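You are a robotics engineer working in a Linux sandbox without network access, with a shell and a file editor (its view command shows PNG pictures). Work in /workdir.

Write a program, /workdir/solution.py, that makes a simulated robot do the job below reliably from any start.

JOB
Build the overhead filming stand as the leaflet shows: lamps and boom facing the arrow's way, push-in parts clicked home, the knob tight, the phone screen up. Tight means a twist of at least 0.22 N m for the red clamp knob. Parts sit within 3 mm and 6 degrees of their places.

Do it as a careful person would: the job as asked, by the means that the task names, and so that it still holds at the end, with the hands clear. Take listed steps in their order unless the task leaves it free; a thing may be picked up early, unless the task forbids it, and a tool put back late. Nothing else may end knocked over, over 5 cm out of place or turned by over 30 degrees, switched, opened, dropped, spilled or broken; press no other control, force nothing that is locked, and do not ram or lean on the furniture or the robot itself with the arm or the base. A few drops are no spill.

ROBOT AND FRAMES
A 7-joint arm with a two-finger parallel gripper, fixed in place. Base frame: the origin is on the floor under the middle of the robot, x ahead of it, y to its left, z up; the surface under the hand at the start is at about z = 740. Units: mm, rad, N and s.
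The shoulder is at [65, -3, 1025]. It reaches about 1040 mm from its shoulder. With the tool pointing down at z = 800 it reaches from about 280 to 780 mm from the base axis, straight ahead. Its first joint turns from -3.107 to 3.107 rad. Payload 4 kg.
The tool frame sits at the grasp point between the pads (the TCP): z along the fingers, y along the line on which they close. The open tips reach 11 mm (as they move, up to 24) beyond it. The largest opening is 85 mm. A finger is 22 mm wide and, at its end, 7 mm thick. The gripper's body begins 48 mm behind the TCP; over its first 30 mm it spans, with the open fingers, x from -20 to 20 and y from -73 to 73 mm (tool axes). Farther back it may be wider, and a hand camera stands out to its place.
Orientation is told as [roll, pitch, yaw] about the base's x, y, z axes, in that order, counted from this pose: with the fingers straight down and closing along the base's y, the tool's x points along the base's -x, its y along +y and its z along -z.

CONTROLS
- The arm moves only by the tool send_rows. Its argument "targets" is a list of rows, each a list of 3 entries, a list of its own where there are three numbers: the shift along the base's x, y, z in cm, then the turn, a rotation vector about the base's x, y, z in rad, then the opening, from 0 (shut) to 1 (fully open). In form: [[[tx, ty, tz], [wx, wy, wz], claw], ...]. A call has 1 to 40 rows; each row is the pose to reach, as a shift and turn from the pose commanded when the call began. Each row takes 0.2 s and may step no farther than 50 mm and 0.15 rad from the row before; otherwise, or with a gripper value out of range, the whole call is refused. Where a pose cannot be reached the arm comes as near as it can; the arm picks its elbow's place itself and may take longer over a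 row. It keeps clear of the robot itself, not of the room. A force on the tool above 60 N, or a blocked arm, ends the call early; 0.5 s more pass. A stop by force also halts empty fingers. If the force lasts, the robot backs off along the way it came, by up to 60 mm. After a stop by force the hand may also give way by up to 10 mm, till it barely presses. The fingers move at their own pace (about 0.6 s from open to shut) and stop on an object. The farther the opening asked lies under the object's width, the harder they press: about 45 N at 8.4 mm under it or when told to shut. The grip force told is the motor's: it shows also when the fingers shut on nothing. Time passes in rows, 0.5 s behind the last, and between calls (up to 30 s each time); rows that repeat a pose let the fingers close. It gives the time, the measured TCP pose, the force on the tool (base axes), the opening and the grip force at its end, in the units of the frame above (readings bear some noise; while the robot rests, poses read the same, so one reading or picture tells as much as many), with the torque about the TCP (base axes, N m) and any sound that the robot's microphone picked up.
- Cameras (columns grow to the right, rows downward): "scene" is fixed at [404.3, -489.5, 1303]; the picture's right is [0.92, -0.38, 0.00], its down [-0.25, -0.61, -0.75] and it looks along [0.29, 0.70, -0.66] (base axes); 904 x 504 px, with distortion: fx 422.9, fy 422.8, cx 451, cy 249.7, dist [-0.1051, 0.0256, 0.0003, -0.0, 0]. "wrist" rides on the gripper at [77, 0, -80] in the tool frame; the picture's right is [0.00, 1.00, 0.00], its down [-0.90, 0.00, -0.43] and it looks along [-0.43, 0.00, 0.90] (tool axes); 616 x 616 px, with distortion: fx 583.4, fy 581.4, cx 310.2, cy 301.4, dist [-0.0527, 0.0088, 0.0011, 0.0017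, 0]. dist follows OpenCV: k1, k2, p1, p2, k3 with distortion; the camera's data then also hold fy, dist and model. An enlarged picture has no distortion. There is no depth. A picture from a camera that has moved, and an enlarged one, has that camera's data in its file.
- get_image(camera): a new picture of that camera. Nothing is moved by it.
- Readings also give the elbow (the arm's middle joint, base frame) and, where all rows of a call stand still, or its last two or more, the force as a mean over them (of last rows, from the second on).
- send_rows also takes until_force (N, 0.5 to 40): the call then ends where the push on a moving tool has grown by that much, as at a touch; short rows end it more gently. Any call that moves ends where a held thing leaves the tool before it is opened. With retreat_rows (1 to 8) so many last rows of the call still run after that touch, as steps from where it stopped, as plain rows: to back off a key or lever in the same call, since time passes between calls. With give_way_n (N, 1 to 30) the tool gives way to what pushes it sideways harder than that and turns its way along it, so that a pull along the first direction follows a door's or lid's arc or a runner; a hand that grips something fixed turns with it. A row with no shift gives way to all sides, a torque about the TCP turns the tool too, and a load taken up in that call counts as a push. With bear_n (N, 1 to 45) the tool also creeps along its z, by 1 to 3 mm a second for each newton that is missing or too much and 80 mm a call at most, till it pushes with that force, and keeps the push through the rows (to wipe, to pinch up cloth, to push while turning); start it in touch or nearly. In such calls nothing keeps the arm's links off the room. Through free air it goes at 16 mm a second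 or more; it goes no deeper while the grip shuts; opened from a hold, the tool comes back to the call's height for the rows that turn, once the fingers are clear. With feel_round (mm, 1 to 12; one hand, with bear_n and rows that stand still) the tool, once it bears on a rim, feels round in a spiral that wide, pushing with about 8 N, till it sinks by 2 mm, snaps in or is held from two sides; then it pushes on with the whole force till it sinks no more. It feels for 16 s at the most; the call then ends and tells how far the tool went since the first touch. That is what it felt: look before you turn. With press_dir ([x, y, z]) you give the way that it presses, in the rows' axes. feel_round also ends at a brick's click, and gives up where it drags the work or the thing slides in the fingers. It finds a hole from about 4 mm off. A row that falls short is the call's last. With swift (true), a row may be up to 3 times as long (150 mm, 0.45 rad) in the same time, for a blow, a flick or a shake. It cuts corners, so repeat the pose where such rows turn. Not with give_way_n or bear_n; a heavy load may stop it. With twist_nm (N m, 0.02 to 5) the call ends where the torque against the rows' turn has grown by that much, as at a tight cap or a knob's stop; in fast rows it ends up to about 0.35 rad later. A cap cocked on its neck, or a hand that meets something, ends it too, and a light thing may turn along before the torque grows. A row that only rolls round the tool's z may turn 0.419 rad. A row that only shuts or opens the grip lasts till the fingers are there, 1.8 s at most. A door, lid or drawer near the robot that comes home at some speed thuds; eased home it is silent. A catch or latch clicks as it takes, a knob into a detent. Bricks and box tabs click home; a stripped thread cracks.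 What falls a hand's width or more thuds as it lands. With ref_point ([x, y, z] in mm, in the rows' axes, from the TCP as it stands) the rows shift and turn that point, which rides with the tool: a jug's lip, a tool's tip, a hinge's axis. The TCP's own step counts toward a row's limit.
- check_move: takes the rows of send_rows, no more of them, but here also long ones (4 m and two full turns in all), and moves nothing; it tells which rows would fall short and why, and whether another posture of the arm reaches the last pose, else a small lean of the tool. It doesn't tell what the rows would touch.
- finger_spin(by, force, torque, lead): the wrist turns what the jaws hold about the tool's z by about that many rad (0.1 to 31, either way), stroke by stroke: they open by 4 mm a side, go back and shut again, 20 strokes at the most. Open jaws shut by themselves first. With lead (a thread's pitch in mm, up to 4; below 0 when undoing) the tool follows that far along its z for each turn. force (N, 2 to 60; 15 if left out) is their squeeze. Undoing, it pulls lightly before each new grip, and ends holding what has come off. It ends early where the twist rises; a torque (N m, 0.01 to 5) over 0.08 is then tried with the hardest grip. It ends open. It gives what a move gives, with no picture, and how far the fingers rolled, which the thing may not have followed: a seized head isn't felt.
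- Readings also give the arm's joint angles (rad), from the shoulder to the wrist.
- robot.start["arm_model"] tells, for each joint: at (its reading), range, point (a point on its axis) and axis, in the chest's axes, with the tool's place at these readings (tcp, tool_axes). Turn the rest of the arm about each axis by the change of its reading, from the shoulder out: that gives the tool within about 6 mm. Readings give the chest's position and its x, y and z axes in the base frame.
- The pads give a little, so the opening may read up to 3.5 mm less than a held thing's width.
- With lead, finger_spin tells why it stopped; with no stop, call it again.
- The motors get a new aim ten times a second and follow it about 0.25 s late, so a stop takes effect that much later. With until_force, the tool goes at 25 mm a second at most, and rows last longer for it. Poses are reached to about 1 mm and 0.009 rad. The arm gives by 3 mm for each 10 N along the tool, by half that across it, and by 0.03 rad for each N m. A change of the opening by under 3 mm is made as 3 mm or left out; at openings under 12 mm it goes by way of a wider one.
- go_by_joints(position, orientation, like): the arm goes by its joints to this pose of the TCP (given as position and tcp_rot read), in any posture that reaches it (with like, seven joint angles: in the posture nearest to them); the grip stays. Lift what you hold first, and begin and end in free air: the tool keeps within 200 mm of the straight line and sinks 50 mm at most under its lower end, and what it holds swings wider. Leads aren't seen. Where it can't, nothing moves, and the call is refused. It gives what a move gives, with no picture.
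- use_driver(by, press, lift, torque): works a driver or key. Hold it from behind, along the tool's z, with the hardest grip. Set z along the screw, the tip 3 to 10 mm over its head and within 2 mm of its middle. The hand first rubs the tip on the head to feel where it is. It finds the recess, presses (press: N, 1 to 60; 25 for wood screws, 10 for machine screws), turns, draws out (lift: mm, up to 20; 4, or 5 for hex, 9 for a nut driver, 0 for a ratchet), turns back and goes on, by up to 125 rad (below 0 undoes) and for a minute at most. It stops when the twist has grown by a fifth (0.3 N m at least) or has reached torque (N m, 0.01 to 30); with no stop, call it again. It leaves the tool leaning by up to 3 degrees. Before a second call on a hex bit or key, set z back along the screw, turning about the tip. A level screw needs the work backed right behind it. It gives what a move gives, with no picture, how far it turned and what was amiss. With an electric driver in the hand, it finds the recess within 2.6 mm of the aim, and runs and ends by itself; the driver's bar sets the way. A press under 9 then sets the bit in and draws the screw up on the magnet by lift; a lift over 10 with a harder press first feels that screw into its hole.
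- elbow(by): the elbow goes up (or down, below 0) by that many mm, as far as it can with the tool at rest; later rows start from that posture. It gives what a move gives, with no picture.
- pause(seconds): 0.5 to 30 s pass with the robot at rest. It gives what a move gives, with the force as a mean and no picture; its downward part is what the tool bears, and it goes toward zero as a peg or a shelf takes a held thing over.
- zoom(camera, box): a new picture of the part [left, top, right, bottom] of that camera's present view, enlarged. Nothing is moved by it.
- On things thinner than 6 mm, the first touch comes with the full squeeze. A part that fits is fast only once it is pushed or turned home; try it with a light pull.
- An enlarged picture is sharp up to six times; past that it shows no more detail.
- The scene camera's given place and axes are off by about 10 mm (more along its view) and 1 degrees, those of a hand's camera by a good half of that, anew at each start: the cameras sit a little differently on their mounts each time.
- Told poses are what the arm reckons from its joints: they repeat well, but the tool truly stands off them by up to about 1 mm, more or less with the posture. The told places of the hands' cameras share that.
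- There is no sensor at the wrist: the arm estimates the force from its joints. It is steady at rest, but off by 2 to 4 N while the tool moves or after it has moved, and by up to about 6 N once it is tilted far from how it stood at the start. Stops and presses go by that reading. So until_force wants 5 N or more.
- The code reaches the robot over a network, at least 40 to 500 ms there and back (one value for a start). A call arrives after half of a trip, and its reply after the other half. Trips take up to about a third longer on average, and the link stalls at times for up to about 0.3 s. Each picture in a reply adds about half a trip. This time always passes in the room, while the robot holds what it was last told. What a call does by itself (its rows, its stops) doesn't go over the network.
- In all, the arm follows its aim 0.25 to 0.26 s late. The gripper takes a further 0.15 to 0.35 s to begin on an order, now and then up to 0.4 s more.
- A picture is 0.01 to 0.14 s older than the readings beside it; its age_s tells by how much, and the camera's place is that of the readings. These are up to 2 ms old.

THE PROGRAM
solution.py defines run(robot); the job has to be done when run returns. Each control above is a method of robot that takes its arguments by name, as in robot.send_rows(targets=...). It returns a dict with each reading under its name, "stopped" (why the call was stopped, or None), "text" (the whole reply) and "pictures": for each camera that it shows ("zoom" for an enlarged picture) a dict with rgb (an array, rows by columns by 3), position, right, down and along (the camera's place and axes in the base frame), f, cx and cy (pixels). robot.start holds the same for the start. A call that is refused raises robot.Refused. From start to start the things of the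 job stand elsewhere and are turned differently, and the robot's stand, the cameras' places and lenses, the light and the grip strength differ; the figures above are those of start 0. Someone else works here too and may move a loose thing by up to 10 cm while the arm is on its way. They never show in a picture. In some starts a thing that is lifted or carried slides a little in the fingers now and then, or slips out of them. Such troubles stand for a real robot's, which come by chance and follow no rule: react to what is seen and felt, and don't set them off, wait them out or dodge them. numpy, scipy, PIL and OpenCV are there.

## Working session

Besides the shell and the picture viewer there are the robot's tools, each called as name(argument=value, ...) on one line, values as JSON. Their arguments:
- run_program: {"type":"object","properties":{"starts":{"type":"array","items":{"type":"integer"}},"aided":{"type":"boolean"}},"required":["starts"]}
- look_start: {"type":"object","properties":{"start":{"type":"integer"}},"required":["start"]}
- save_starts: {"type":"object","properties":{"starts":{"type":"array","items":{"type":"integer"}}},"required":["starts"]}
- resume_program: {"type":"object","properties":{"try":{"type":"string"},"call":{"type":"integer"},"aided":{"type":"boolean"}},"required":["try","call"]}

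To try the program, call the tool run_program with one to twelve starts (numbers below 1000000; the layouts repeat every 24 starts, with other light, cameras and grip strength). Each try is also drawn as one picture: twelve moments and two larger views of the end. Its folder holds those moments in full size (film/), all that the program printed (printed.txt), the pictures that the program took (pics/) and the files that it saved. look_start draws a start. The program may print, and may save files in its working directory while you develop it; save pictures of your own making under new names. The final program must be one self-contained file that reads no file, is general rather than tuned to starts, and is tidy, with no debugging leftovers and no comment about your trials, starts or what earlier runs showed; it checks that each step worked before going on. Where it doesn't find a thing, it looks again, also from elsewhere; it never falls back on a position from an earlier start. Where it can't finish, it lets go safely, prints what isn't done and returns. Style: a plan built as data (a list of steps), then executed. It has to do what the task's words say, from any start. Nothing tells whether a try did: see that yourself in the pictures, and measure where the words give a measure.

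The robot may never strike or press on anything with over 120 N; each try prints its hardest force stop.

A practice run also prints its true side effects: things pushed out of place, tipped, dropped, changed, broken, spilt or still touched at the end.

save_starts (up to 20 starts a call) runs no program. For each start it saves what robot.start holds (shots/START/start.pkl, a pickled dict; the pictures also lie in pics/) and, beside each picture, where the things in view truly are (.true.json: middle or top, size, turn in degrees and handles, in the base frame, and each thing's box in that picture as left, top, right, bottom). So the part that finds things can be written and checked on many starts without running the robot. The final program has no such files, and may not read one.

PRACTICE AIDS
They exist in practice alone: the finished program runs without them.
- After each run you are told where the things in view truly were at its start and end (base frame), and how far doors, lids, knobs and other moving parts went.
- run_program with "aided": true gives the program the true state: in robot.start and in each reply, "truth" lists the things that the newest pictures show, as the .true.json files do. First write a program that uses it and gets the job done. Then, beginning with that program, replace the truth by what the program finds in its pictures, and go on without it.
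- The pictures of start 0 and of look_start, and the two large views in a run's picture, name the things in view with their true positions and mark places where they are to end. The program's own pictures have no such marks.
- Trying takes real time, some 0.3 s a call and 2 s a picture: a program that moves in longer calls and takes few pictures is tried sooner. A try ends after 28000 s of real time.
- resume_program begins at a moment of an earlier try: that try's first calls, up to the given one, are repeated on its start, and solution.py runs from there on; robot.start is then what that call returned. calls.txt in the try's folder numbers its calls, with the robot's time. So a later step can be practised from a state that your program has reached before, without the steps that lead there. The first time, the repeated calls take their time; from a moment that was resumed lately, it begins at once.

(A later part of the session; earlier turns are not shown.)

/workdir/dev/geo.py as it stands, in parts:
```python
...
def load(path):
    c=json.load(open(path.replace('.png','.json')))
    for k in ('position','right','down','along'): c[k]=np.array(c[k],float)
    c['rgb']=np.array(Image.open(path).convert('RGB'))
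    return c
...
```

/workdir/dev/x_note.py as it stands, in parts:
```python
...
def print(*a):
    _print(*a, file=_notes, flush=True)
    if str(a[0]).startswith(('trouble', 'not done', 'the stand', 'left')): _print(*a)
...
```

```bash
cd /workdir/runs; echo == 14; cat 020_start14/notes.txt | cut -c1-300; tail -12 020_start14/log.txt | cut -c1-260; echo == 12; cut -c1-260 020_start12/notes.txt | head -70
```

```text
== 14
      > 14 t 38.1 {} F [-0.7, 1.1, 0.9] Mz 0.09 gap 85.1 p [582.6, 165.4, 1026.0] out of reach, approached as far as the arm can: row 14 (row 14: joint 1, 6 at its end (1 is at the shoulder); short by 4.0 mm and 0.035 rad)
      > 17 t 41.9 {} F [-0.5, 1.4, 1.3] Mz 0.18 gap 85.1 p [582.5, 165.3, 1026.1] out of reach, approached as far as the arm can: row 1 (row 1: joint 1 at its end (1 is at the shoulder); short by 10.0 mm and 0.07 rad)
      > 29 t 65.2 {} F [0.6, 1.1, 0.7] Mz 0.08 gap 85.1 p [597.8, 191.8, 1094.7] out of reach, approached as far as the arm can: row 8 (row 8: joint 1 at its end (1 is at the shoulder); short by 28.0 mm and 0.035 rad)
      > 30 t 66.3 {'until_force': 10} F [1.1, 0.6, 0.9] Mz -0.05 gap 85.1 p [598.7, 193.1, 1095.1] out of reach, approached as far as the arm can: row 1 (row 1: joint 1 at its end (1 is at the shoulder); short by 12.0 mm and 0.017 rad)
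      > 33 t 70.0 {} F [0.3, 0.6, 0.4] Mz 0.1 gap 85.1 p [597.6, 195.0, 1095.1] out of reach, approached as far as the arm can: row 1 (row 1: joint 1 at its end (1 is at the shoulder); short by 25.0 mm and 0.035 rad)
      > 34 t 71.2 {'until_force': 10} F [0.6, -0.3, 1.3] Mz 0.03 gap 85.1 p [596.9, 195.7, 1095.2] out of reach, approached as far as the arm can: row 1 (row 1: joint 1 at its end (1 is at the shoulder); short by 11.0 mm and 0.017 rad)
      > 36 t 73.7 {} F [0.7, 0.0, 1.1] Mz 0.06 gap 85.1 p [597.7, 197.2, 1095.2] out of reach, approached as far as the arm can: row 1 (row 1: joint 1 at its end (1 is at the shoulder); short by 23.0 mm and 0.017 rad)
      > 37 t 74.9 {'until_force': 10} F [0.4, -1.2, 2.0] Mz 0.05 gap 85.1 p [597.1, 197.9, 1095.2] out of reach, approached as far as the arm can: row 1 (row 1: joint 1 at its end (1 is at the shoulder); short by 10.0 mm and 0.017 rad)
trouble: the arm fell short of a pose
not done: microphone, left lamp, right lamp, column, boom, knob, lower weight, upper weight, cradle, phone
14 t 38.1 rows 17 p [582.6, 165.4, 1026.0] rot [0.099, -0.238, -1.843] F [-0.7, 1.1, 0.9] M [-0.08, -0.14, 0.09] gap 85.1 q [3.058, -1.042, 1.574, 1.058, 1.274, 2.018, 0.339] stop None
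17 t 41.9 rows 4 p [582.5, 165.3, 1026.1] rot [0.099, -0.239, -1.836] F [-0.5, 1.4, 1.3] M [-0.33, -0.05, 0.18] gap 85.1 q [3.058, -0.995, 1.67, 1.059, 1.197, 1.96, 0.368] stop None
20 t 47.4 rows 14 p [510.6, 32.3, 1021.7] rot [-0.002, 0.044, -0.506] F [0.1, 1.9, 1.1] M [-0.18, 0.07, 0.18] gap 85.1 q [2.443, -0.984, 1.393, 1.475, 0.948, 1.78, 1.737] stop None
23 t 56.1 rows 13 p [601.2, -218.7, 1088.3] rot [-0.003, -0.056, -1.065] F [-0.3, 1.0, 1.6] M [-0.03, -0.02, 0.14] gap 85.1 q [2.515, -0.707, 2.543, 0.794, 0.424, 1.689, 2.292] stop None
25 t 58.7 rows 5 p [612.0, -106.4, 1100.1] rot [-0.002, 0.042, -0.752] F [-1.1, 0.4, 0.8] M [0.02, -0.22, 0.19] gap 85.1 q [2.663, -0.735, 2.442, 0.73, 0.431, 1.817, 2.407] stop None
27 t 61.2 rows 5 p [588.7, 16.2, 1100.2] rot [0.002, 0.045, -0.321] F [-1.1, -0.9, 0.4] M [0.24, -0.16, -0.11] gap 85.1 q [2.791, -0.653, 2.36, 0.916, 0.421, 1.749, 2.566] stop None
29 t 65.2 rows 9 p [597.8, 191.8, 1094.7] rot [0.005, 0.002, -0.654] F [0.6, 1.1, 0.7] M [0.0, 0.02, 0.08] gap 85.1 q [3.061, -0.965, 1.555, 0.782, 1.124, 1.991, 1.684] stop None
30 t 66.3 rows 3 p [598.7, 193.1, 1095.1] rot [0.006, 0.0, -0.663] F [1.1, 0.6, 0.9] M [-0.1, 0.25, -0.05] gap 85.1 q [3.067, -0.965, 1.56, 0.775, 1.124, 1.991, 1.679] stop None
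33 t 70.0 rows 2 p [597.6, 195.0, 1095.1] rot [0.005, 0.002, -0.662] F [0.3, 0.6, 0.4] M [-0.07, 0.06, 0.1] gap 85.1 q [3.068, -0.92, 1.695, 0.777, 1.009, 1.939, 1.709] stop None
34 t 71.2 rows 3 p [596.9, 195.7, 1095.2] rot [0.012, -0.004, -0.67] F [0.6, -0.3, 1.3] M [0.05, 0.08, 0.03] gap 85.1 q [3.058, -0.942, 1.607, 0.796, 1.075, 1.958, 1.669] stop None
36 t 73.7 rows 2 p [597.7, 197.2, 1095.2] rot [0.012, -0.003, -0.672] F [0.7, 0.0, 1.1] M [0.02, 0.08, 0.06] gap 85.1 q [3.065, -0.929, 1.655, 0.789, 1.038, 1.941, 1.682] stop None
37 t 74.9 rows 3 p [597.1, 197.9, 1095.2] rot [0.017, 0.004, -0.679] F [0.4, -1.2, 2.0] M [0.15, -0.05, 0.05] gap 85.1 q [3.061, -0.93, 1.653, 0.789, 1.033, 1.939, 1.674] stop None
== 12
  [1] search for ['cradle', 'boom', 'phone', 'knob', 'weight', 'weight', 'lamp', 'lamp', 'column', 'microphone'] in 9 views
  found cradle 1 0.62 [ 516.72 -130.17  762.27]
  found boom 1 0.76 [ 689.69 -202.99  776.92]
  found phone 1 0.74 [ 554.85 -284.75  762.16]
  found knob 1 0.69 [584.49 245.9  757.  ]
  found weight 1 0.85 [520.67 184.9  756.55]
  found weight 1 0.73 [352.38 208.56 749.72]
  found lamp 1 0.66 [650.85 268.07 797.35]
  found lamp 1 0.14 [ 781.1  -163.89  791.17]
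  found column 1 0.64 [582.37 141.03 833.99]
  found microphone 1 0.21 [ 791.29 -240.51  784.44]
  [2] search for ['lamp', 'microphone'] in 17 views
  found lamp 1 0.21 [ 823.28 -250.82  789.38]
  found microphone 1 0.29 [992.9  712.58 782.84]
  found lamp 2 0.65 [917.13 218.06 753.6 ]
  found microphone 2 0.63 [696.87  91.37 760.18]
  survey crad [ 517 -130  762] t0; boom [ 690 -203  777] t0; phon [ 555 -285  762] t0; knob [584 246 757] t0; weig [521 185 757] t0; weig [352 209 750] t10; lamp [651 268 797] t1; lamp [917 218 754] t87; colu [582 141 834] t0; micr [697  91 760] t85
STEP 0 microphone after call 52 t 123.0 wall 375 cpu 88 {'send_rows': 112, 'get_image': 49, 'zoom': 14}
  ahead cradle 0.96
  ahead boom 0.0
  ahead phone 0.0
  ahead knob 0.0
  ahead weight 0.0
  ahead weight 0.01
  [3] locate microphone m 0.60 d [ 0.12 -0.38 -0.96] [ 0.1  0.3 -0.3] at [737.29  79.82 755.29] rpy [  0.  -84.3 -15.8]
  grasp cost 4.71 w 24 skew 0.00 open 44 grip [20.64 -5.53 69.97] rpy [-180.    87.2  165. ]
  park microphone cost 2.19 w 24 skew 0.00 open 44 grip [14.64 -0.   69.28] rpy [180.  -87.2  -0. ]
  [4] before grasp microphone m 0.68 d [-0.25 -0.25  0.06] [-0.1 -0.4  0.4] at [737.04  79.57 755.35] rpy [  0.2 -84.7 -15.6]
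  [5] in hand microphone m 0.71 d [ 0.24 -0.47  0.09] [ 0.7 -0.5 -0.1] at [ 361.34 -280.52  793.51] rpy [ 165.   -89.  -105.3]
      > 67 t 201.8 {'until_force': 6} F [0.2, -0.4, 1.8] Mz 0.17 gap 23.6 p [326.6, -339.2, 767.9] stopped in row 5: force; 
  [6] locate microphone m 0.49 d [-0.91  2.18 -4.6 ] [-3.8  2.6 -1. ] at [ 360.3  -277.59  747.74] rpy [ -0.  -85.4  59.2]
  grasp cost 0.63 w 24 skew 0.00 open 44 grip [ 9.15 -0.   84.04] rpy [  0.  -20.6 180. ]
  [7] before grasp microphone m 0.63 d [-0.57  0.01 -0.78] [-0.5  0.3  0.3] at [ 359.72 -277.57  746.96] rpy [  0.2 -84.9  59.3]
  [8] in hand microphone m 0.67 d [-1.25  1.17  0.18] [ 0.3  0.8 -0.4] at [529.66  84.74 815.36] rpy [ -0.8   0.4 -90.3]
  [9] host foot m 0.76 d [-0.52 -0.57 -0.01] [0. 0. 0.] at [574.06  43.3  750.  ] rpy [ -0.    0.1 -89.9]
  [10] in hand microphone m 0.68 d [-0.06  0.1  -0.17] [-0.   0.1 -0.1] at [530.64  83.35 778.68] rpy [ -0.2   0.1 -90.4]
  [11] host foot m 0.85 d [-0.03 -0.1  -0.13] [-0. -0. -0.] at [574.03  43.19 749.87] rpy [ -0.    0.1 -89.9]
      > 86 t 240.1 {'until_force': 7} F [1.1, 0.1, 1.7] Mz 0.25 gap 23.6 p [531.7, 72.9, 846.6] stopped in row 5: force; 
  lowered -0.41
  [12] in hand microphone m 0.76 d [ 0.01 -0.2  -0.13] [-0.3 -0.  -0.1] at [531.53  83.92 762.74] rpy [  0.3   0.  -90. ]
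  [13] host foot m 0.86 d [ 0.2   0.3  -0.12] [-0. -0. -0.] at [574.23  43.49 749.75] rpy [ -0.    0.  -89.9]
  misfit 0.58 -0.06 0.01
      > 94 t 251.4 {'until_force': 7} F [0.6, 0.4, 2.0] Mz 0.02 gap 0.0 p [533.0, 83.6, 870.9] stopped in row 5: force; 
      > 95 t 254.5 {'bear_n': 13} F [-0.1, 0.1, 12.7] Mz 0.08 gap 0.0 p [533.2, 83.8, 870.6] 
  pressed 13 -0.73 0 0
      > 96 t 257.6 {'bear_n': 17} F [-1.9, -0.8, 18.0] Mz 0.01 gap 0.0 p [533.1, 83.3, 869.7] heard: snap
  pressed 17 -1.63 1 0
  [14] inspect microphone m 0.73 d [-0.27  0.95 -0.38] [0.2 0.2 0.3] at [531.54  84.17 762.06] rpy [ -0.    0.2 -89.8]
  result 0.8 -0.73 0.0
STEP 1 left lamp after call 103 t 272.9 wall 606 cpu 105 {'send_rows': 291, 'get_image': 76, 'zoom': 23}
  [15] locate lamp m 0.69 d [-0.4  -0.17 -2.05] [-0.1  0.9  0.1] at [651.37 267.86 749.31] rpy [  0.    0.  153.1]
  [16] locate lamp m 0.70 d [ 1.63 -0.2  -0.92] [ 0.7 -1.   0.1] at [962.64 204.3  750.14] rpy [  5.5 -87.8 -22.5]
  grasp cost 0.03 w 36 skew 0.00 open 56 grip [ 2.43 -0.   91.36] rpy [  0.  -10.3 180. ]
  [17] before grasp lamp m 0.74 d [ 0.41 -0.26  0.18] [-0.1 -0.3  0.2] at [651.78 267.6  749.49] rpy [ -0.    0.4 153.3]
  [18] in hand lamp m 0.78 d [ 0.01  0.27 -5.12] [-0.3 -0.3 -0.3] at [619.29  -0.65 809.87] rpy [  0.3  -0.5 -90.1]
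  [19] host foot m 0.89 d [0.19 0.02 0.43] [ 0. -0. -0.] at [574.42  43.51 750.19] rpy [  0.   0. -90.]
  [20] in hand lamp m 0.77 d [ 0.02 -0.51  0.01] [-0.4 -0.   0.1] at [618.8   -0.82 778.85] rpy [ -0.1  -0.2 -90. ]
  [21] host foot m 0.88 d [-0.05 -0.12 -0.02] [ 0. -0.  0.] at [574.37  43.39 750.17] rpy [  0.    0.1 -90. ]
      > 125 t 314.3 {'until_force': 7} F [0.9, -0.6, 2.6] Mz 0.1 gap 35.9 p [620.4, -4.0, 859.9] stopped in row 5: force; 
  lowered 0.34
  [22] in hand lamp m 0.80 d [ 0.07 -0.38 -0.03] [-0.3 -0.1  0. ] at [619.44  -0.81 763.73] rpy [  0.   -0.4 -89.9]
  [23] host foot m 0.86 d [-0.01 -0.24  0.07] [ 0. -0. -0.] at [574.36  43.15 750.24] rpy [  0.    0.1 -90. ]
  misfit 0.1 0.54 0.01
      > 133 t 326.2 {'until_force': 7} F [0.2, 1.1, 2.1] Mz 0.18 gap 0.0 p [621.0, -0.8, 878.9] stopped in row 5: force; 
      > 134 t 329.3 {'bear_n': 13} F [-0.2, 0.9, 12.3] Mz 0.06 gap 0.0 p [621.4, -1.0, 878.7] 
  pressed 13 -1.61 1 0
      > 135 t 332.4 {'bear_n': 17} F [-1.6, 0.9, 18.2] Mz 0.14 gap 0.0 p [621.3, -0.9, 877.9] heard: snap
  pressed 17 -2.41 2 0
  [24] inspect lamp m 0.63 d [-0.11  1.11 -0.9 ] [ 0.7 -0.1  1.2] at [619.9   -0.29 762.53] rpy [  0.1   0.2 -88.8]
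  result 0.79 -0.67 0.02
```

```bash
cd /workdir/runs; sed -n '/^STEP 8/,$p' 020_start20/notes.txt | cut -c1-330
```

```text
STEP 8 cradle after call 422 t 895.3 wall 1757 cpu 76 {'send_rows': 1325, 'get_image': 165, 'zoom': 76, 'elbow': 2}
  [82] locate cradle m 0.57 d [-0.16  0.47  0.1 ] [ 0.  -0.  -0.1] at [ 440.96 -167.12  741.87] rpy [-0.   0.  16.1]
  grasp cost 0.18 w 40 skew 0.00 open 60 grip [-0.   -0.   34.07] rpy [ 0. -0. 90.]
  [83] before grasp cradle m 0.72 d [ 0.12 -0.87  0.45] [ 0. -0.  0.] at [ 441.08 -167.99  742.32] rpy [   0.     0.  -163.9]
  [84] in hand cradle m 0.76 d [ 0.67  0.09 -1.06] [ 0.3 -0.3  0.1] at [ 575.69 -155.08  961.83] rpy [  1.    0.3 -90.1]
  [85] host boom m 0.47 d [0.   0.76 0.11] [-0.  0. -0.] at [575.42 -15.49 903.31] rpy [  0.8   0.  -90.1]
      > 435 t 927.4 {} F [-0.9, -1.1, -2.8] Mz 0.39 gap 15.6 p [573.9, -118.8, 998.1] stopped in row 3: the held thing left the tool; the commanded pose is now the measured one
trouble: the cradle slipped
  [86] inspect cradle m 0.11 d [0. 0. 0.] [0. 0. 0.] at [ 574.69 -118.38  915.65] rpy [  0.6   0.9 -90.2]
  [87] inspect cradle m 0.07 d [0. 0. 0.] [0. 0. 0.] at [ 572.67 -120.91  919.74] rpy [ -0.7  -0.6 -89.4]
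  [88] stand boom m 0.39 d [ 0.05 -0.13 -0.52] [-0.1  0.3 -0.1] at [575.47 -15.61 902.8 ] rpy [  0.5  -0.1 -90.2]
  [89] search for ['cradle'] in 4 views
  found cradle 1 0.06 [ 776.19 -365.72  755.74]
  found cradle 2 0.19 [ 954.74 -286.91  807.56]
  seek crad MISSING; phon [ 555 -336  763] t0
  [90] search for ['cradle'] in 13 views
  found cradle 1 0.0 [ 446.78 -659.57  747.93]
  [91] search for ['cradle'] in 21 views
  found cradle 1 0.26 [ 617.17 -963.41  747.46]
  found cradle 2 0.01 [ 779.51 -188.07  775.03]
  found cradle 8 0.03 [ 764.7  -183.12  776.86]
  survey crad MISSING; phon [ 555 -336  763] t0
  [92] search for ['cradle'] in 9 views
  found cradle 1 0.01 [ 744.97 -150.29  748.75]
  [93] search for ['cradle'] in 17 views
  found cradle 1 0.01 [ 744.12 -150.08  750.17]
  found cradle 2 0.0 [ 796.09 -205.84  802.43]
  found cradle 8 0.0 [812.57   6.94 808.85]
  survey crad MISSING; phon [ 555 -336  763] t0
trouble: no cradle was found
trouble: no free way
      > 544 t 1214.8 {'until_force': 15} F [0.7, 1.1, -2.8] Mz 0.08 gap 85.1 p [447.7, 454.3, 1160.7] out of reach, approached as far as the arm can: row 1 (row 1: joint 6 at its end (1 is at the shoulder); short by 9.0 mm and 0.0 rad)
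trouble: no free way
      > 548 t 1220.2 {'until_force': 15} F [-0.6, -0.5, -0.9] Mz 0.16 gap 85.1 p [446.9, 453.8, 1164.6] out of reach, approached as far as the arm can: row 1 (row 1: joint 6 at its end (1 is at the shoulder); short by 13.0 mm and 0.0 rad)
trouble: no free way
not done: cradle, phone
```

```bash
cd /workdir/runs; cut -c1-200 020_start14/log.txt; ls 020_start20/pics | tail -40 | tr '\n' ' '; cat 020_start14/calls.txt | head -20; python3 - <<'E'
import pickle
d=pickle.load(open('/workdir/shots/0/start.pkl','rb'))
print(d['arm_model'])
E
```

```text
2 t 7.9 rows 20 p [459.6, -15.4, 1032.9] rot [-0.005, 0.0, -2.568] F [-0.4, 1.0, -0.2] M [-0.01, -0.1, -0.05] gap 85.1 q [2.525, -0.278, 2.468, 1.646, 0.175, 1.285, 0.487] stop None
3 t 12.8 rows 20 p [459.1, -15.2, 1037.7] rot [0.0, -0.002, 1.154] F [0.6, 0.8, 0.6] M [0.08, 0.05, 0.0] gap 85.1 q [2.552, -0.265, 2.505, 1.635, 0.161, 1.295, -2.063] stop None
4 t 15.9 rows 10 p [459.3, -15.6, 1040.7] rot [0.002, 0.002, 0.0] F [-0.1, 1.6, 1.4] M [-0.24, -0.17, 0.14] gap 85.1 q [2.972, -0.23, 3.056, 1.614, 0.017, 1.299, -3.06] stop None
5 t 18.5 rows 7 p [451.3, -77.5, 1055.2] rot [-0.002, -0.104, 0.6] F [-1.3, -0.2, 0.1] M [0.06, -0.03, -0.13] gap 85.1 q [2.353, -0.185, 2.573, 1.662, 0.024, 1.251, -2.316] stop None
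7 t 21.2 rows 4 p [389.7, -125.1, 1004.3] rot [-0.005, -0.41, 0.595] F [0.5, 1.6, 0.5] M [-0.15, 0.2, -0.24] gap 85.1 q [1.712, -0.054, 2.461, 2.053, -0.438, 0.991, -1.566] stop None
9 t 25.8 rows 15 p [571.2, 20.3, 1029.6] rot [0.004, 0.394, 1.599] F [-1.9, 0.5, 1.7] M [-0.07, -0.4, 0.29] gap 85.1 q [2.943, -0.654, 2.334, 1.258, 0.796, 1.627, -2.131] stop None
11 t 30.8 rows 17 p [577.8, -1.4, 1031.0] rot [0.002, 0.296, 3.14] F [0.3, -0.2, 0.0] M [0.1, 0.05, 0.04] gap 85.1 q [2.279, -0.66, 1.724, 1.606, 0.838, 1.211, -0.654] stop None
14 t 38.1 rows 17 p [582.6, 165.4, 1026.0] rot [0.099, -0.238, -1.843] F [-0.7, 1.1, 0.9] M [-0.08, -0.14, 0.09] gap 85.1 q [3.058, -1.042, 1.574, 1.058, 1.274, 2.018, 0.339] stop None
17 t 41.9 rows 4 p [582.5, 165.3, 1026.1] rot [0.099, -0.239, -1.836] F [-0.5, 1.4, 1.3] M [-0.33, -0.05, 0.18] gap 85.1 q [3.058, -0.995, 1.67, 1.059, 1.197, 1.96, 0.368] stop None
20 t 47.4 rows 14 p [510.6, 32.3, 1021.7] rot [-0.002, 0.044, -0.506] F [0.1, 1.9, 1.1] M [-0.18, 0.07, 0.18] gap 85.1 q [2.443, -0.984, 1.393, 1.475, 0.948, 1.78, 1.737] stop None
23 t 56.1 rows 13 p [601.2, -218.7, 1088.3] rot [-0.003, -0.056, -1.065] F [-0.3, 1.0, 1.6] M [-0.03, -0.02, 0.14] gap 85.1 q [2.515, -0.707, 2.543, 0.794, 0.424, 1.689, 2.292] stop None
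25 t 58.7 rows 5 p [612.0, -106.4, 1100.1] rot [-0.002, 0.042, -0.752] F [-1.1, 0.4, 0.8] M [0.02, -0.22, 0.19] gap 85.1 q [2.663, -0.735, 2.442, 0.73, 0.431, 1.817, 2.407] stop None
27 t 61.2 rows 5 p [588.7, 16.2, 1100.2] rot [0.002, 0.045, -0.321] F [-1.1, -0.9, 0.4] M [0.24, -0.16, -0.11] gap 85.1 q [2.791, -0.653, 2.36, 0.916, 0.421, 1.749, 2.566] stop None
29 t 65.2 rows 9 p [597.8, 191.8, 1094.7] rot [0.005, 0.002, -0.654] F [0.6, 1.1, 0.7] M [0.0, 0.02, 0.08] gap 85.1 q [3.061, -0.965, 1.555, 0.782, 1.124, 1.991, 1.684] stop None
30 t 66.3 rows 3 p [598.7, 193.1, 1095.1] rot [0.006, 0.0, -0.663] F [1.1, 0.6, 0.9] M [-0.1, 0.25, -0.05] gap 85.1 q [3.067, -0.965, 1.56, 0.775, 1.124, 1.991, 1.679] stop None
33 t 70.0 rows 2 p [597.6, 195.0, 1095.1] rot [0.005, 0.002, -0.662] F [0.3, 0.6, 0.4] M [-0.07, 0.06, 0.1] gap 85.1 q [3.068, -0.92, 1.695, 0.777, 1.009, 1.939, 1.709] stop None
34 t 71.2 rows 3 p [596.9, 195.7, 1095.2] rot [0.012, -0.004, -0.67] F [0.6, -0.3, 1.3] M [0.05, 0.08, 0.03] gap 85.1 q [3.058, -0.942, 1.607, 0.796, 1.075, 1.958, 1.669] stop None
36 t 73.7 rows 2 p [597.7, 197.2, 1095.2] rot [0.012, -0.003, -0.672] F [0.7, 0.0, 1.1] M [0.02, 0.08, 0.06] gap 85.1 q [3.065, -0.929, 1.655, 0.789, 1.038, 1.941, 1.682] stop None
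37 t 74.9 rows 3 p [597.1, 197.9, 1095.2] rot [0.017, 0.004, -0.679] F [0.4, -1.2, 2.0] M [0.15, -0.05, 0.05] gap 85.1 q [3.061, -0.93, 1.653, 0.789, 1.033, 1.939, 1.674] stop None
546_wrist.json 546_wrist.png 548_wrist.json 548_wrist.png 550_wrist.json 550_wrist.png 553_wrist.json 553_wrist.png 555_wrist.json 555_wrist.png 558_wrist.json 558_wrist.png 560_wrist.json 560_wrist.png 562_wrist.json 562_wrist.png 564_wrist.json 564_wrist.png 566_wrist.json 566_wrist.png 568_wrist.json 568_wrist.png 570_wrist.json 570_wrist.png 572_wrist.json 572_wrist.png 574_wrist.json 574_wrist.png 576_wrist.json 576_wrist.png 579_wrist.json 579_wrist.png 583_wrist.json 583_wrist.png 585_wrist.json 585_wrist.png 587_wrist.json 587_wrist.png 590_wrist.json 590_wrist.png 1 3.0 s elbow
2 7.9 s send_rows
3 12.8 s send_rows
4 15.9 s send_rows
5 18.5 s send_rows
6 18.9 s get_image
7 21.2 s send_rows
8 21.7 s zoom
9 25.8 s send_rows
10 26.2 s zoom
11 30.8 s send_rows
12 31.2 s zoom
13 34.2 s elbow
14 38.1 s send_rows
15 39.5 s elbow
16 40.7 s elbow
17 41.9 s send_rows
18 42.2 s zoom
19 43.6 s elbow
20 47.4 s send_rows
{'at': [1.0472, 0.30386, 0.00524, 1.5612, -0.00192, 1.27671, 2.09963], 'range': [[-3.05433, 3.05433], [-2.19911, 2.19911], [-3.05433, 3.05433], [0.03491, 2.53073], [-3.05433, 3.05433], [-2.04204, 2.04204], [-3.05433, 3.05433]], 'point': [[60.0, 0.0, -128.4], [64.7, -2.7, 0.0], [101.6, 48.6, 200.7], [127.6, 106.3, 401.5], [222.8, 281.7, 341.0], [273.8, 369.3, 310.3], [273.6, 369.5, 142.9]], 'axis': [[0.0, 0.0, 1.0], [-0.866, 0.5001, 0.0], [-0.1496, -0.259, -0.9542], [-0.8635, 0.5044, -0.0016], [-0.4831, -0.8262, 0.2899], [-0.8632, 0.5049, 0.0003], [0.0003, -0.0001, 1.0]], 'slides': [False, False, False, False, False, False, False], 'tcp': [273.6, 369.5, 0.8], 'tool_axes': [[-1.0, 0.0004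, 0.0003], [0.0004, 1.0, 0.0001], [-0.0003, 0.0001, -1.0]]}
```

View /workdir/runs/020_start20/film.png

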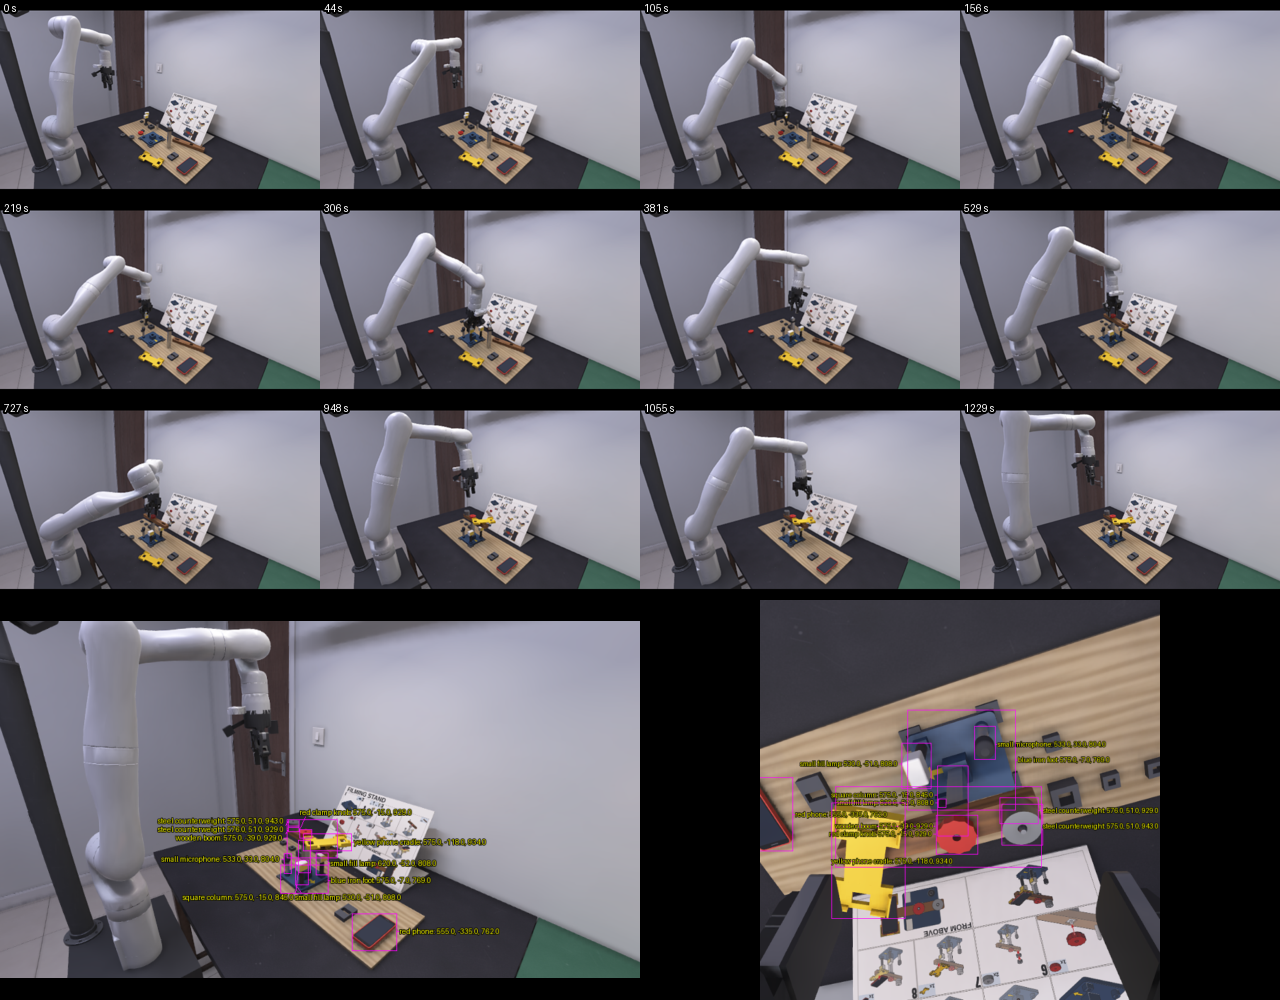

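save_starts(starts=[14,38,62,86,110,134,24,25,26,27,28,29,30,31,32,33,34,35,36,37])

```text
shots/14: start.pkl, pics/000_scene.true.json, pics/000_wrist.true.json
shots/38: start.pkl, pics/000_scene.true.json, pics/000_wrist.true.json
shots/62: start.pkl, pics/000_scene.true.json, pics/000_wrist.true.json
shots/86: start.pkl, pics/000_scene.true.json, pics/000_wrist.true.json
shots/110: start.pkl, pics/000_scene.true.json, pics/000_wrist.true.json
shots/134: start.pkl, pics/000_scene.true.json, pics/000_wrist.true.json
shots/24: start.pkl, pics/000_scene.true.json, pics/000_wrist.true.json
shots/25: start.pkl, pics/000_scene.true.json, pics/000_wrist.true.json
shots/26: start.pkl, pics/000_scene.true.json, pics/000_wrist.true.json
shots/27: start.pkl, pics/000_scene.true.json, pics/000_wrist.true.json
shots/28: start.pkl, pics/000_scene.true.json, pics/000_wrist.true.json
shots/29: start.pkl, pics/000_scene.true.json, pics/000_wrist.true.json
shots/30: start.pkl, pics/000_scene.true.json, pics/000_wrist.true.json
shots/31: start.pkl, pics/000_scene.true.json, pics/000_wrist.true.json
shots/32: start.pkl, pics/000_scene.true.json, pics/000_wrist.true.json
shots/33: start.pkl, pics/000_scene.true.json, pics/000_wrist.true.json
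shots/34: start.pkl, pics/000_scene.true.json, pics/000_wrist.true.json
shots/35: start.pkl, pics/000_scene.true.json, pics/000_wrist.true.json
shots/36: start.pkl, pics/000_scene.true.json, pics/000_wrist.true.json
shots/37: start.pkl, pics/000_scene.true.json, pics/000_wrist.true.json
```

```bash
cd /workdir; python3 - <<'E'
import pickle,glob,os
for s in sorted(int(x) for x in os.listdir('shots')):
    d=pickle.load(open(f'shots/{s}/start.pkl','rb'))
    print(s,d['position'],d['tcp_rot'],d['joint angles'],d['elbow'],d['chest position'])
E
ls runs/020_start12/*.jpg | tail -30 | tr '\n' ' '
```

```text
0 [273.5, 369.4, 1025.5] [0.0, 0.0, 0.0] [1.047, 0.304, 0.005, 1.56, -0.002, 1.276, 2.1] [128.0, 106.0, 1426.1] [-0.1, -0.0, 1024.9]
1 [509.5, -188.5, 1037.0] [0.0, 0.0, -0.001] [-0.023, 0.475, 0.618, 1.339, -0.271, 1.414, -2.512] [255.0, -11.0, 1396.9] [-0.0, 0.0, 1024.8]
2 [396.7, 232.8, 1098.7] [-0.002, -0.001, 0.0] [0.213, 0.271, -0.531, 1.412, 0.14, 1.494, 2.403] [168.0, 17.1, 1430.9] [0.0, 0.0, 1024.7]
3 [483.3, 249.8, 1011.0] [0.001, -0.002, 0.0] [0.257, 0.503, -0.45, 1.358, 0.218, 1.326, 2.431] [255.0, 44.8, 1395.1] [0.1, -0.1, 1024.9]
4 [421.3, 185.4, 1047.4] [0.002, 0.0, 0.002] [0.005, 0.302, -0.627, 1.559, 0.18, 1.339, 2.492] [182.0, -6.1, 1427.9] [-0.1, 0.1, 1024.9]
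5 [488.9, -236.2, 988.7] [0.0, 0.003, 0.0] [-0.168, 0.504, 0.543, 1.436, -0.26, 1.278, -2.41] [262.2, -39.9, 1392.1] [0.1, -0.1, 1024.6]
6 [455.3, -297.2, 1061.8] [-0.002, -0.002, 0.0] [-0.349, 0.464, 0.503, 1.244, -0.218, 1.482, -2.316] [238.0, -71.0, 1399.9] [-0.0, 0.0, 1024.8]
7 [448.9, 102.7, 1099.0] [0.0, -0.002, 0.002] [-0.529, 0.433, -1.213, 1.422, 0.403, 1.559, 2.487] [203.0, -93.9, 1408.9] [0.0, 0.0, 1025.0]
8 [424.1, 37.9, 1084.6] [0.0, -0.002, 0.0] [-0.871, 0.546, -1.581, 1.566, 0.548, 1.58, 2.435] [188.0, -170.0, 1387.9] [-0.1, 0.0, 1024.9]
9 [425.8, -271.8, 992.2] [0.0, 0.0, 0.0] [-0.426, 0.4, 0.316, 1.546, -0.129, 1.216, -2.379] [208.1, -73.0, 1411.9] [0.1, 0.2, 1024.8]
10 [296.3, 352.3, 1040.9] [0.002, 0.0, 0.0] [0.956, 0.288, -0.028, 1.534, 0.007, 1.319, 2.157] [132.9, 94.0, 1427.9] [-0.1, -0.1, 1024.9]
11 [299.6, 300.7, 1041.0] [0.0, 0.0, 0.0] [0.812, 0.201, -0.103, 1.651, 0.021, 1.292, 2.224] [121.2, 57.0, 1437.1] [-0.1, -0.1, 1024.8]
14 [459.3, -15.5, 1027.6] [0.002, 0.0, -0.002] [2.201, -0.885, 1.339, 1.669, 0.86, 1.684, 2.286] [258.1, -254.0, 1296.0] [0.2, -0.0, 1024.7]
24 [459.6, 92.3, 1098.4] [0.0, 0.0, 0.0] [-0.557, 0.496, -1.29, 1.396, 0.475, 1.593, 2.457] [220.0, -111.1, 1398.0] [0.1, -0.1, 1024.9]
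25 [413.2, -200.5, 1077.5] [-0.001, 0.002, 0.0] [-0.023, 0.251, 0.654, 1.51, -0.152, 1.433, -2.459] [168.0, -9.0, 1431.0] [-0.1, 0.1, 1024.8]
26 [459.6, -13.2, 1091.9] [0.002, 0.0, 0.0] [2.196, -0.75, 1.363, 1.501, 0.745, 1.763, 2.412] [234.0, -222.9, 1337.0] [0.1, -0.0, 1024.7]
27 [481.1, 252.3, 991.8] [0.0, 0.0, 0.0] [0.293, 0.51, -0.394, 1.401, 0.197, 1.271, 2.44] [256.1, 53.1, 1393.2] [0.1, -0.1, 1024.8]
28 [428.4, 167.5, 1037.9] [0.0, 0.0, 0.002] [-0.051, 0.307, -0.635, 1.585, 0.185, 1.311, 2.532] [183.1, -12.9, 1427.2] [0.1, -0.1, 1024.7]
29 [475.9, 161.1, 1073.2] [0.0, 0.0, 0.0] [-0.112, 0.415, -0.744, 1.356, 0.279, 1.475, 2.525] [223.8, -25.0, 1410.9] [-0.2, 0.0, 1024.7]
30 [137.2, -438.6, 1020.2] [0.0, 0.0, 0.0] [-1.384, 0.349, 0.021, 1.513, -0.007, 1.279, -1.735] [81.0, -143.1, 1419.9] [0.0, 0.1, 1024.8]
31 [366.8, 277.1, 1092.7] [0.0, 0.0, 0.0] [0.606, 0.248, -0.166, 1.424, 0.04, 1.471, 2.37] [146.9, 54.2, 1432.8] [0.0, -0.1, 1024.8]
32 [489.9, -160.1, 1004.3] [0.0, 0.0, 0.002] [0.136, 0.45, 0.754, 1.522, -0.316, 1.293, -2.485] [247.1, 17.9, 1402.0] [-0.0, -0.1, 1024.8]
33 [510.1, 255.7, 1002.1] [0.0, 0.0, 0.002] [0.276, 0.569, -0.421, 1.276, 0.229, 1.344, 2.454] [278.1, 56.1, 1380.9] [0.2, -0.1, 1024.8]
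34 [457.9, -292.9, 1058.8] [0.0, -0.002, 0.002] [-0.339, 0.466, 0.506, 1.255, -0.222, 1.475, -2.321] [239.1, -68.9, 1399.1] [-0.1, -0.0, 1024.8]
35 [464.9, 281.4, 1040.2] [0.0, 0.002, 0.0] [0.483, 0.463, -0.197, 1.286, 0.089, 1.403, 2.466] [227.9, 82.1, 1402.0] [0.1, -0.0, 1024.8]
36 [477.3, -2.7, 1071.6] [0.002, -0.002, 0.004] [0.888, 0.604, 1.576, 1.506, -0.607, 1.627, -2.489] [223.0, 181.9, 1367.2] [0.1, 0.1, 1024.8]
37 [423.4, 188.3, 1077.6] [0.0, -0.002, 0.0] [0.023, 0.291, -0.616, 1.47, 0.168, 1.433, 2.501] [177.1, -4.1, 1429.0] [0.0, 0.0, 1024.9]
38 [358.3, -288.0, 1079.9] [0.002, -0.004, 0.0] [-0.733, 0.246, 0.054, 1.463, -0.016, 1.431, -2.354] [133.1, -72.8, 1432.9] [-0.1, 0.0, 1024.7]
48 [512.0, 19.4, 1050.3] [0.0, 0.0, 0.0] [-0.613, 0.583, -1.148, 1.389, 0.529, 1.499, 2.635] [239.9, -137.9, 1379.0] [-0.1, 0.1, 1024.7]
50 [455.6, 6.4, 1075.4] [0.002, -0.002, 0.0] [0.984, 0.59, 1.658, 1.562, -0.59, 1.627, -2.489] [202.0, 192.8, 1371.0] [-0.0, -0.1, 1024.9]
57 [504.3, -201.3, 1037.5] [0.0, 0.0, 0.0] [-0.002, 0.49, 0.71, 1.337, -0.316, 1.426, -2.445] [261.8, -7.0, 1394.0] [0.1, -0.0, 1024.8]
62 [457.0, 51.1, 1096.2] [0.0, 0.0, 0.0] [-0.719, 0.627, -1.557, 1.433, 0.63, 1.674, 2.384] [233.9, -168.0, 1369.0] [-0.1, 0.2, 1024.7]
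86 [457.1, -249.9, 1074.2] [0.0, 0.0, 0.002] [-0.155, 0.415, 0.651, 1.309, -0.248, 1.497, -2.358] [229.9, -32.9, 1408.1] [0.1, -0.2, 1024.9]
110 [376.6, 295.1, 1083.8] [0.0, -0.002, 0.001] [0.73, 0.29, -0.026, 1.391, 0.009, 1.459, 2.388] [153.1, 75.9, 1428.0] [0.0, 0.1, 1024.8]
134 [488.8, 41.3, 1091.6] [0.0, 0.0, 0.0] [-0.632, 0.555, -1.279, 1.351, 0.529, 1.607, 2.564] [228.9, -136.0, 1386.0] [0.0, 0.1, 1024.9]
runs/020_start12/n003_locate_microphone.jpg runs/020_start12/n004_before_grasp_microphone.jpg runs/020_start12/n005_in_hand_microphone.jpg runs/020_start12/n006_locate_microphone.jpg runs/020_start12/n007_before_grasp_microphone.jpg runs/020_start12/n008_in_hand_microphone.jpg runs/020_start12/n009_host_foot.jpg runs/020_start12/n010_in_hand_microphone.jpg runs/020_start12/n011_host_foot.jpg runs/020_start12/n012_in_hand_microphone.jpg runs/020_start12/n013_host_foot.jpg runs/020_start12/n014_inspect_microphone.jpg runs/020_start12/n015_locate_lamp.jpg runs/020_start12/n016_locate_lamp.jpg runs/020_start12/n017_before_grasp_lamp.jpg runs/020_start12/n018_in_hand_lamp.jpg runs/020_start12/n019_host_foot.jpg runs/020_start12/n020_in_hand_lamp.jpg runs/020_start12/n021_host_foot.jpg runs/020_start12/n022_in_hand_lamp.jpg runs/020_start12/n023_host_foot.jpg runs/020_start12/n024_inspect_lamp.jpg runs/020_start12/n025_locate_lamp.jpg runs/020_start12/n026_locate_lamp.jpg runs/020_start12/n027_locate_lamp.jpg runs/020_start12/n028_locate_lamp.jpg runs/020_start12/n029_locate_lamp.jpg 
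```

```bash
cd /workdir/runs; grep -n -B8 -A6 "no free way" 020_start17/notes.txt | cut -c1-260; echo; grep -n -B8 -A6 "no free way" 020_start19/notes.txt | cut -c1-260; sed -n '/^STEP 2/,$p' 020_start12/notes.txt | cut -c1-200
```

```text
200-  misfit 0.31 -0.36 0.0
201-  [78] inspect weight m 0.78 d [-0.42 -0.13 -0.73] [-0.3 -0.3 -0.8] at [574.88 101.43 937.13] rpy [  0.4  -0.3 -91.1]
202-  [79] stand boom m 0.82 d [ 0.48  0.44 -0.2 ] [-0.  -0.6  0. ] at [574.58  35.6  903.59] rpy [  0.9   0.1 -90.2]
203-  result 0.71 -0.63 0.01
204-STEP 8 cradle after call 383 t 766.3 wall 1552 cpu 76 {'send_rows': 1133, 'get_image': 140, 'zoom': 67, 'elbow': 5}
205-  [80] locate cradle m 0.65 d [ 0.25  0.17 -0.05] [-0.2 -0.   0.2] at [ 570.32 -125.65  750.11] rpy [-1.6 -0.5  1.1]
206-  grasp cost 0.97 w 67 skew 0.00 open 85.0 grip [ -0.   -48.12  30.92] rpy [ 0. -0. 90.]
207-  [81] before grasp cradle m 0.73 d [-0.83 -0.46  1.44] [0.2 0.4 0. ] at [ 569.49 -126.11  751.54] rpy [   1.5    0.1 -178.9]
208:trouble: no free way
209-  [82] in hand cradle m 0.79 d [-0.1  -0.48 -0.8 ] [-0.3  0.3 -0.1] at [ 340.37 -317.17  780.01] rpy [  0.6  -0.4 179.8]
210-      > 400 t 807.8 {'until_force': 6} F [0.4, 0.6, 2.2] Mz 0.11 gap 66.7 p [341.3, -364.3, 773.5] stopped in row 5: force; 
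211-  [83] locate cradle m 0.64 d [ 0.04  1.25 -0.39] [-0.5  0.1 -0.2] at [ 341.45 -315.    742.01] rpy [  0.    0.  179.8]
212-  grasp cost 0.03 w 40 skew 0.00 open 60 grip [-0.   -0.   31.57] rpy [ 0. -0. 90.]
213-  [84] before grasp cradle m 0.74 d [-0.3  -0.24  0.51] [ 0.1 -0.   0.1] at [ 341.15 -315.24  742.52] rpy [ 0.1 -0.  -0.1]
214-  [85] in hand cradle m 0.76 d [-0.54 -0.03 -0.83] [ 0.   0.1 -0.1] at [ 574.04 -103.4   962.45] rpy [  1.    0.3 -90.4]

228-  misfit 0.44 -0.06 0.0
229-  [90] inspect weight m 0.76 d [-0.54  0.35 -0.39] [-0.5  0.3  0.3] at [574.59 102.49 936.59] rpy [  0.   -0.4 -90.1]
230-  [91] stand boom m 0.79 d [-0.06 -0.04 -0.25] [ 0.   0.1 -0.1] at [573.98  36.03 902.94] rpy [  0.3   0.1 -90.4]
231-  result 0.41 -0.44 0.01
232-STEP 8 cradle after call 490 t 1039.8 wall 2033 cpu 89 {'elbow': 13, 'send_rows': 1514, 'get_image': 226, 'zoom': 75}
233-  [92] locate cradle m 0.67 d [ 0.12 -0.26 -0.94] [ 0. -0.  0.] at [ 534.51 -100.18  749.63] rpy [-0.   0.  94.8]
234-  grasp cost 0.74 w 67 skew 0.00 open 85.0 grip [ 0.   48.   26.92] rpy [  0.  -0. -90.]
235-  [93] before grasp cradle m 0.78 d [-0.42 -0.21  0.74] [-0.2  0.1 -0.1] at [ 534.09 -100.39  750.37] rpy [ 0.1  0.2 94.8]
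236:trouble: no free way
237-  [94] in hand cradle m 0.80 d [ 0.02 -0.03 -0.56] [ 0.3  0.1 -0.4] at [ 338.82 -316.17  781.02] rpy [ 0.1 -0.1 89.6]
238-      > 507 t 1083.4 {'until_force': 6} F [1.1, -0.9, 1.1] Mz 0.04 gap 67.2 p [292.4, -316.3, 768.5] stopped in row 5: force; 
239-  [95] locate cradle m 0.72 d [ 0.55  0.6  -0.28] [-0.1  0.5  0.1] at [ 341.25 -315.44  741.23] rpy [ 0.   0.1 90.2]
240-  grasp cost 0.00 w 40 skew 0.00 open 60 grip [-0.   -0.   31.57] rpy [ 0. -0. 90.]
241-  [96] before grasp cradle m 0.78 d [ 0.63 -0.59  0.83] [0.2 0.  0. ] at [ 341.87 -316.03  742.06] rpy [ -0.    0.2 -89.8]
242-  [97] in hand cradle m 0.80 d [ 0.06 -0.2  -0.88] [ 0.   0.1 -0.1] at [ 573.26 -102.73  961.77] rpy [  0.2   0.3 -90.4]
STEP 2 right lamp after call 142 t 347.3 wall 740 cpu 110 {'send_rows': 398, 'get_image': 92, 'zoom': 29}
  [25] locate lamp m 0.70 d [-0.18  0.37 -0.72] [0.1 0.6 0.1] at [962.47 204.67 749.42] rpy [  2.9 -87.2 -19.8]
  grasp None
  park lamp None
trouble: no way to take the lamp
  [26] locate lamp m 0.71 d [-0.12 -0.14  0.01] [-0.1  0.  -0. ] at [962.35 204.53 749.43] rpy [  1.1 -87.2 -18. ]
  grasp None
  park lamp None
trouble: no way to take the lamp
  [27] locate lamp m 0.71 d [ 0.55 -0.09  0.33] [-0.1 -0.5 -0. ] at [962.9  204.45 749.76] rpy [  4.2 -87.8 -21.2]
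  grasp None
  park lamp None
trouble: no way to take the lamp
  [28] locate lamp m 0.71 d [0.1  0.14 0.06] [-0.1 -0.1  0. ] at [963.   204.59 749.82] rpy [  3.4 -87.9 -20.3]
  grasp None
  park lamp None
trouble: no way to take the lamp
  [29] locate lamp m 0.71 d [ 0.18  0.16 -0.4 ] [0.1 0.1 0.1] at [963.17 204.74 749.42] rpy [  5.3 -87.8 -22.2]
  grasp None
  park lamp None
trouble: no way to take the lamp
not done: right lamp, column, boom, knob, lower weight, upper weight, cradle, phone
```

View /workdir/runs/020_start12/n025_locate_lamp.jpg

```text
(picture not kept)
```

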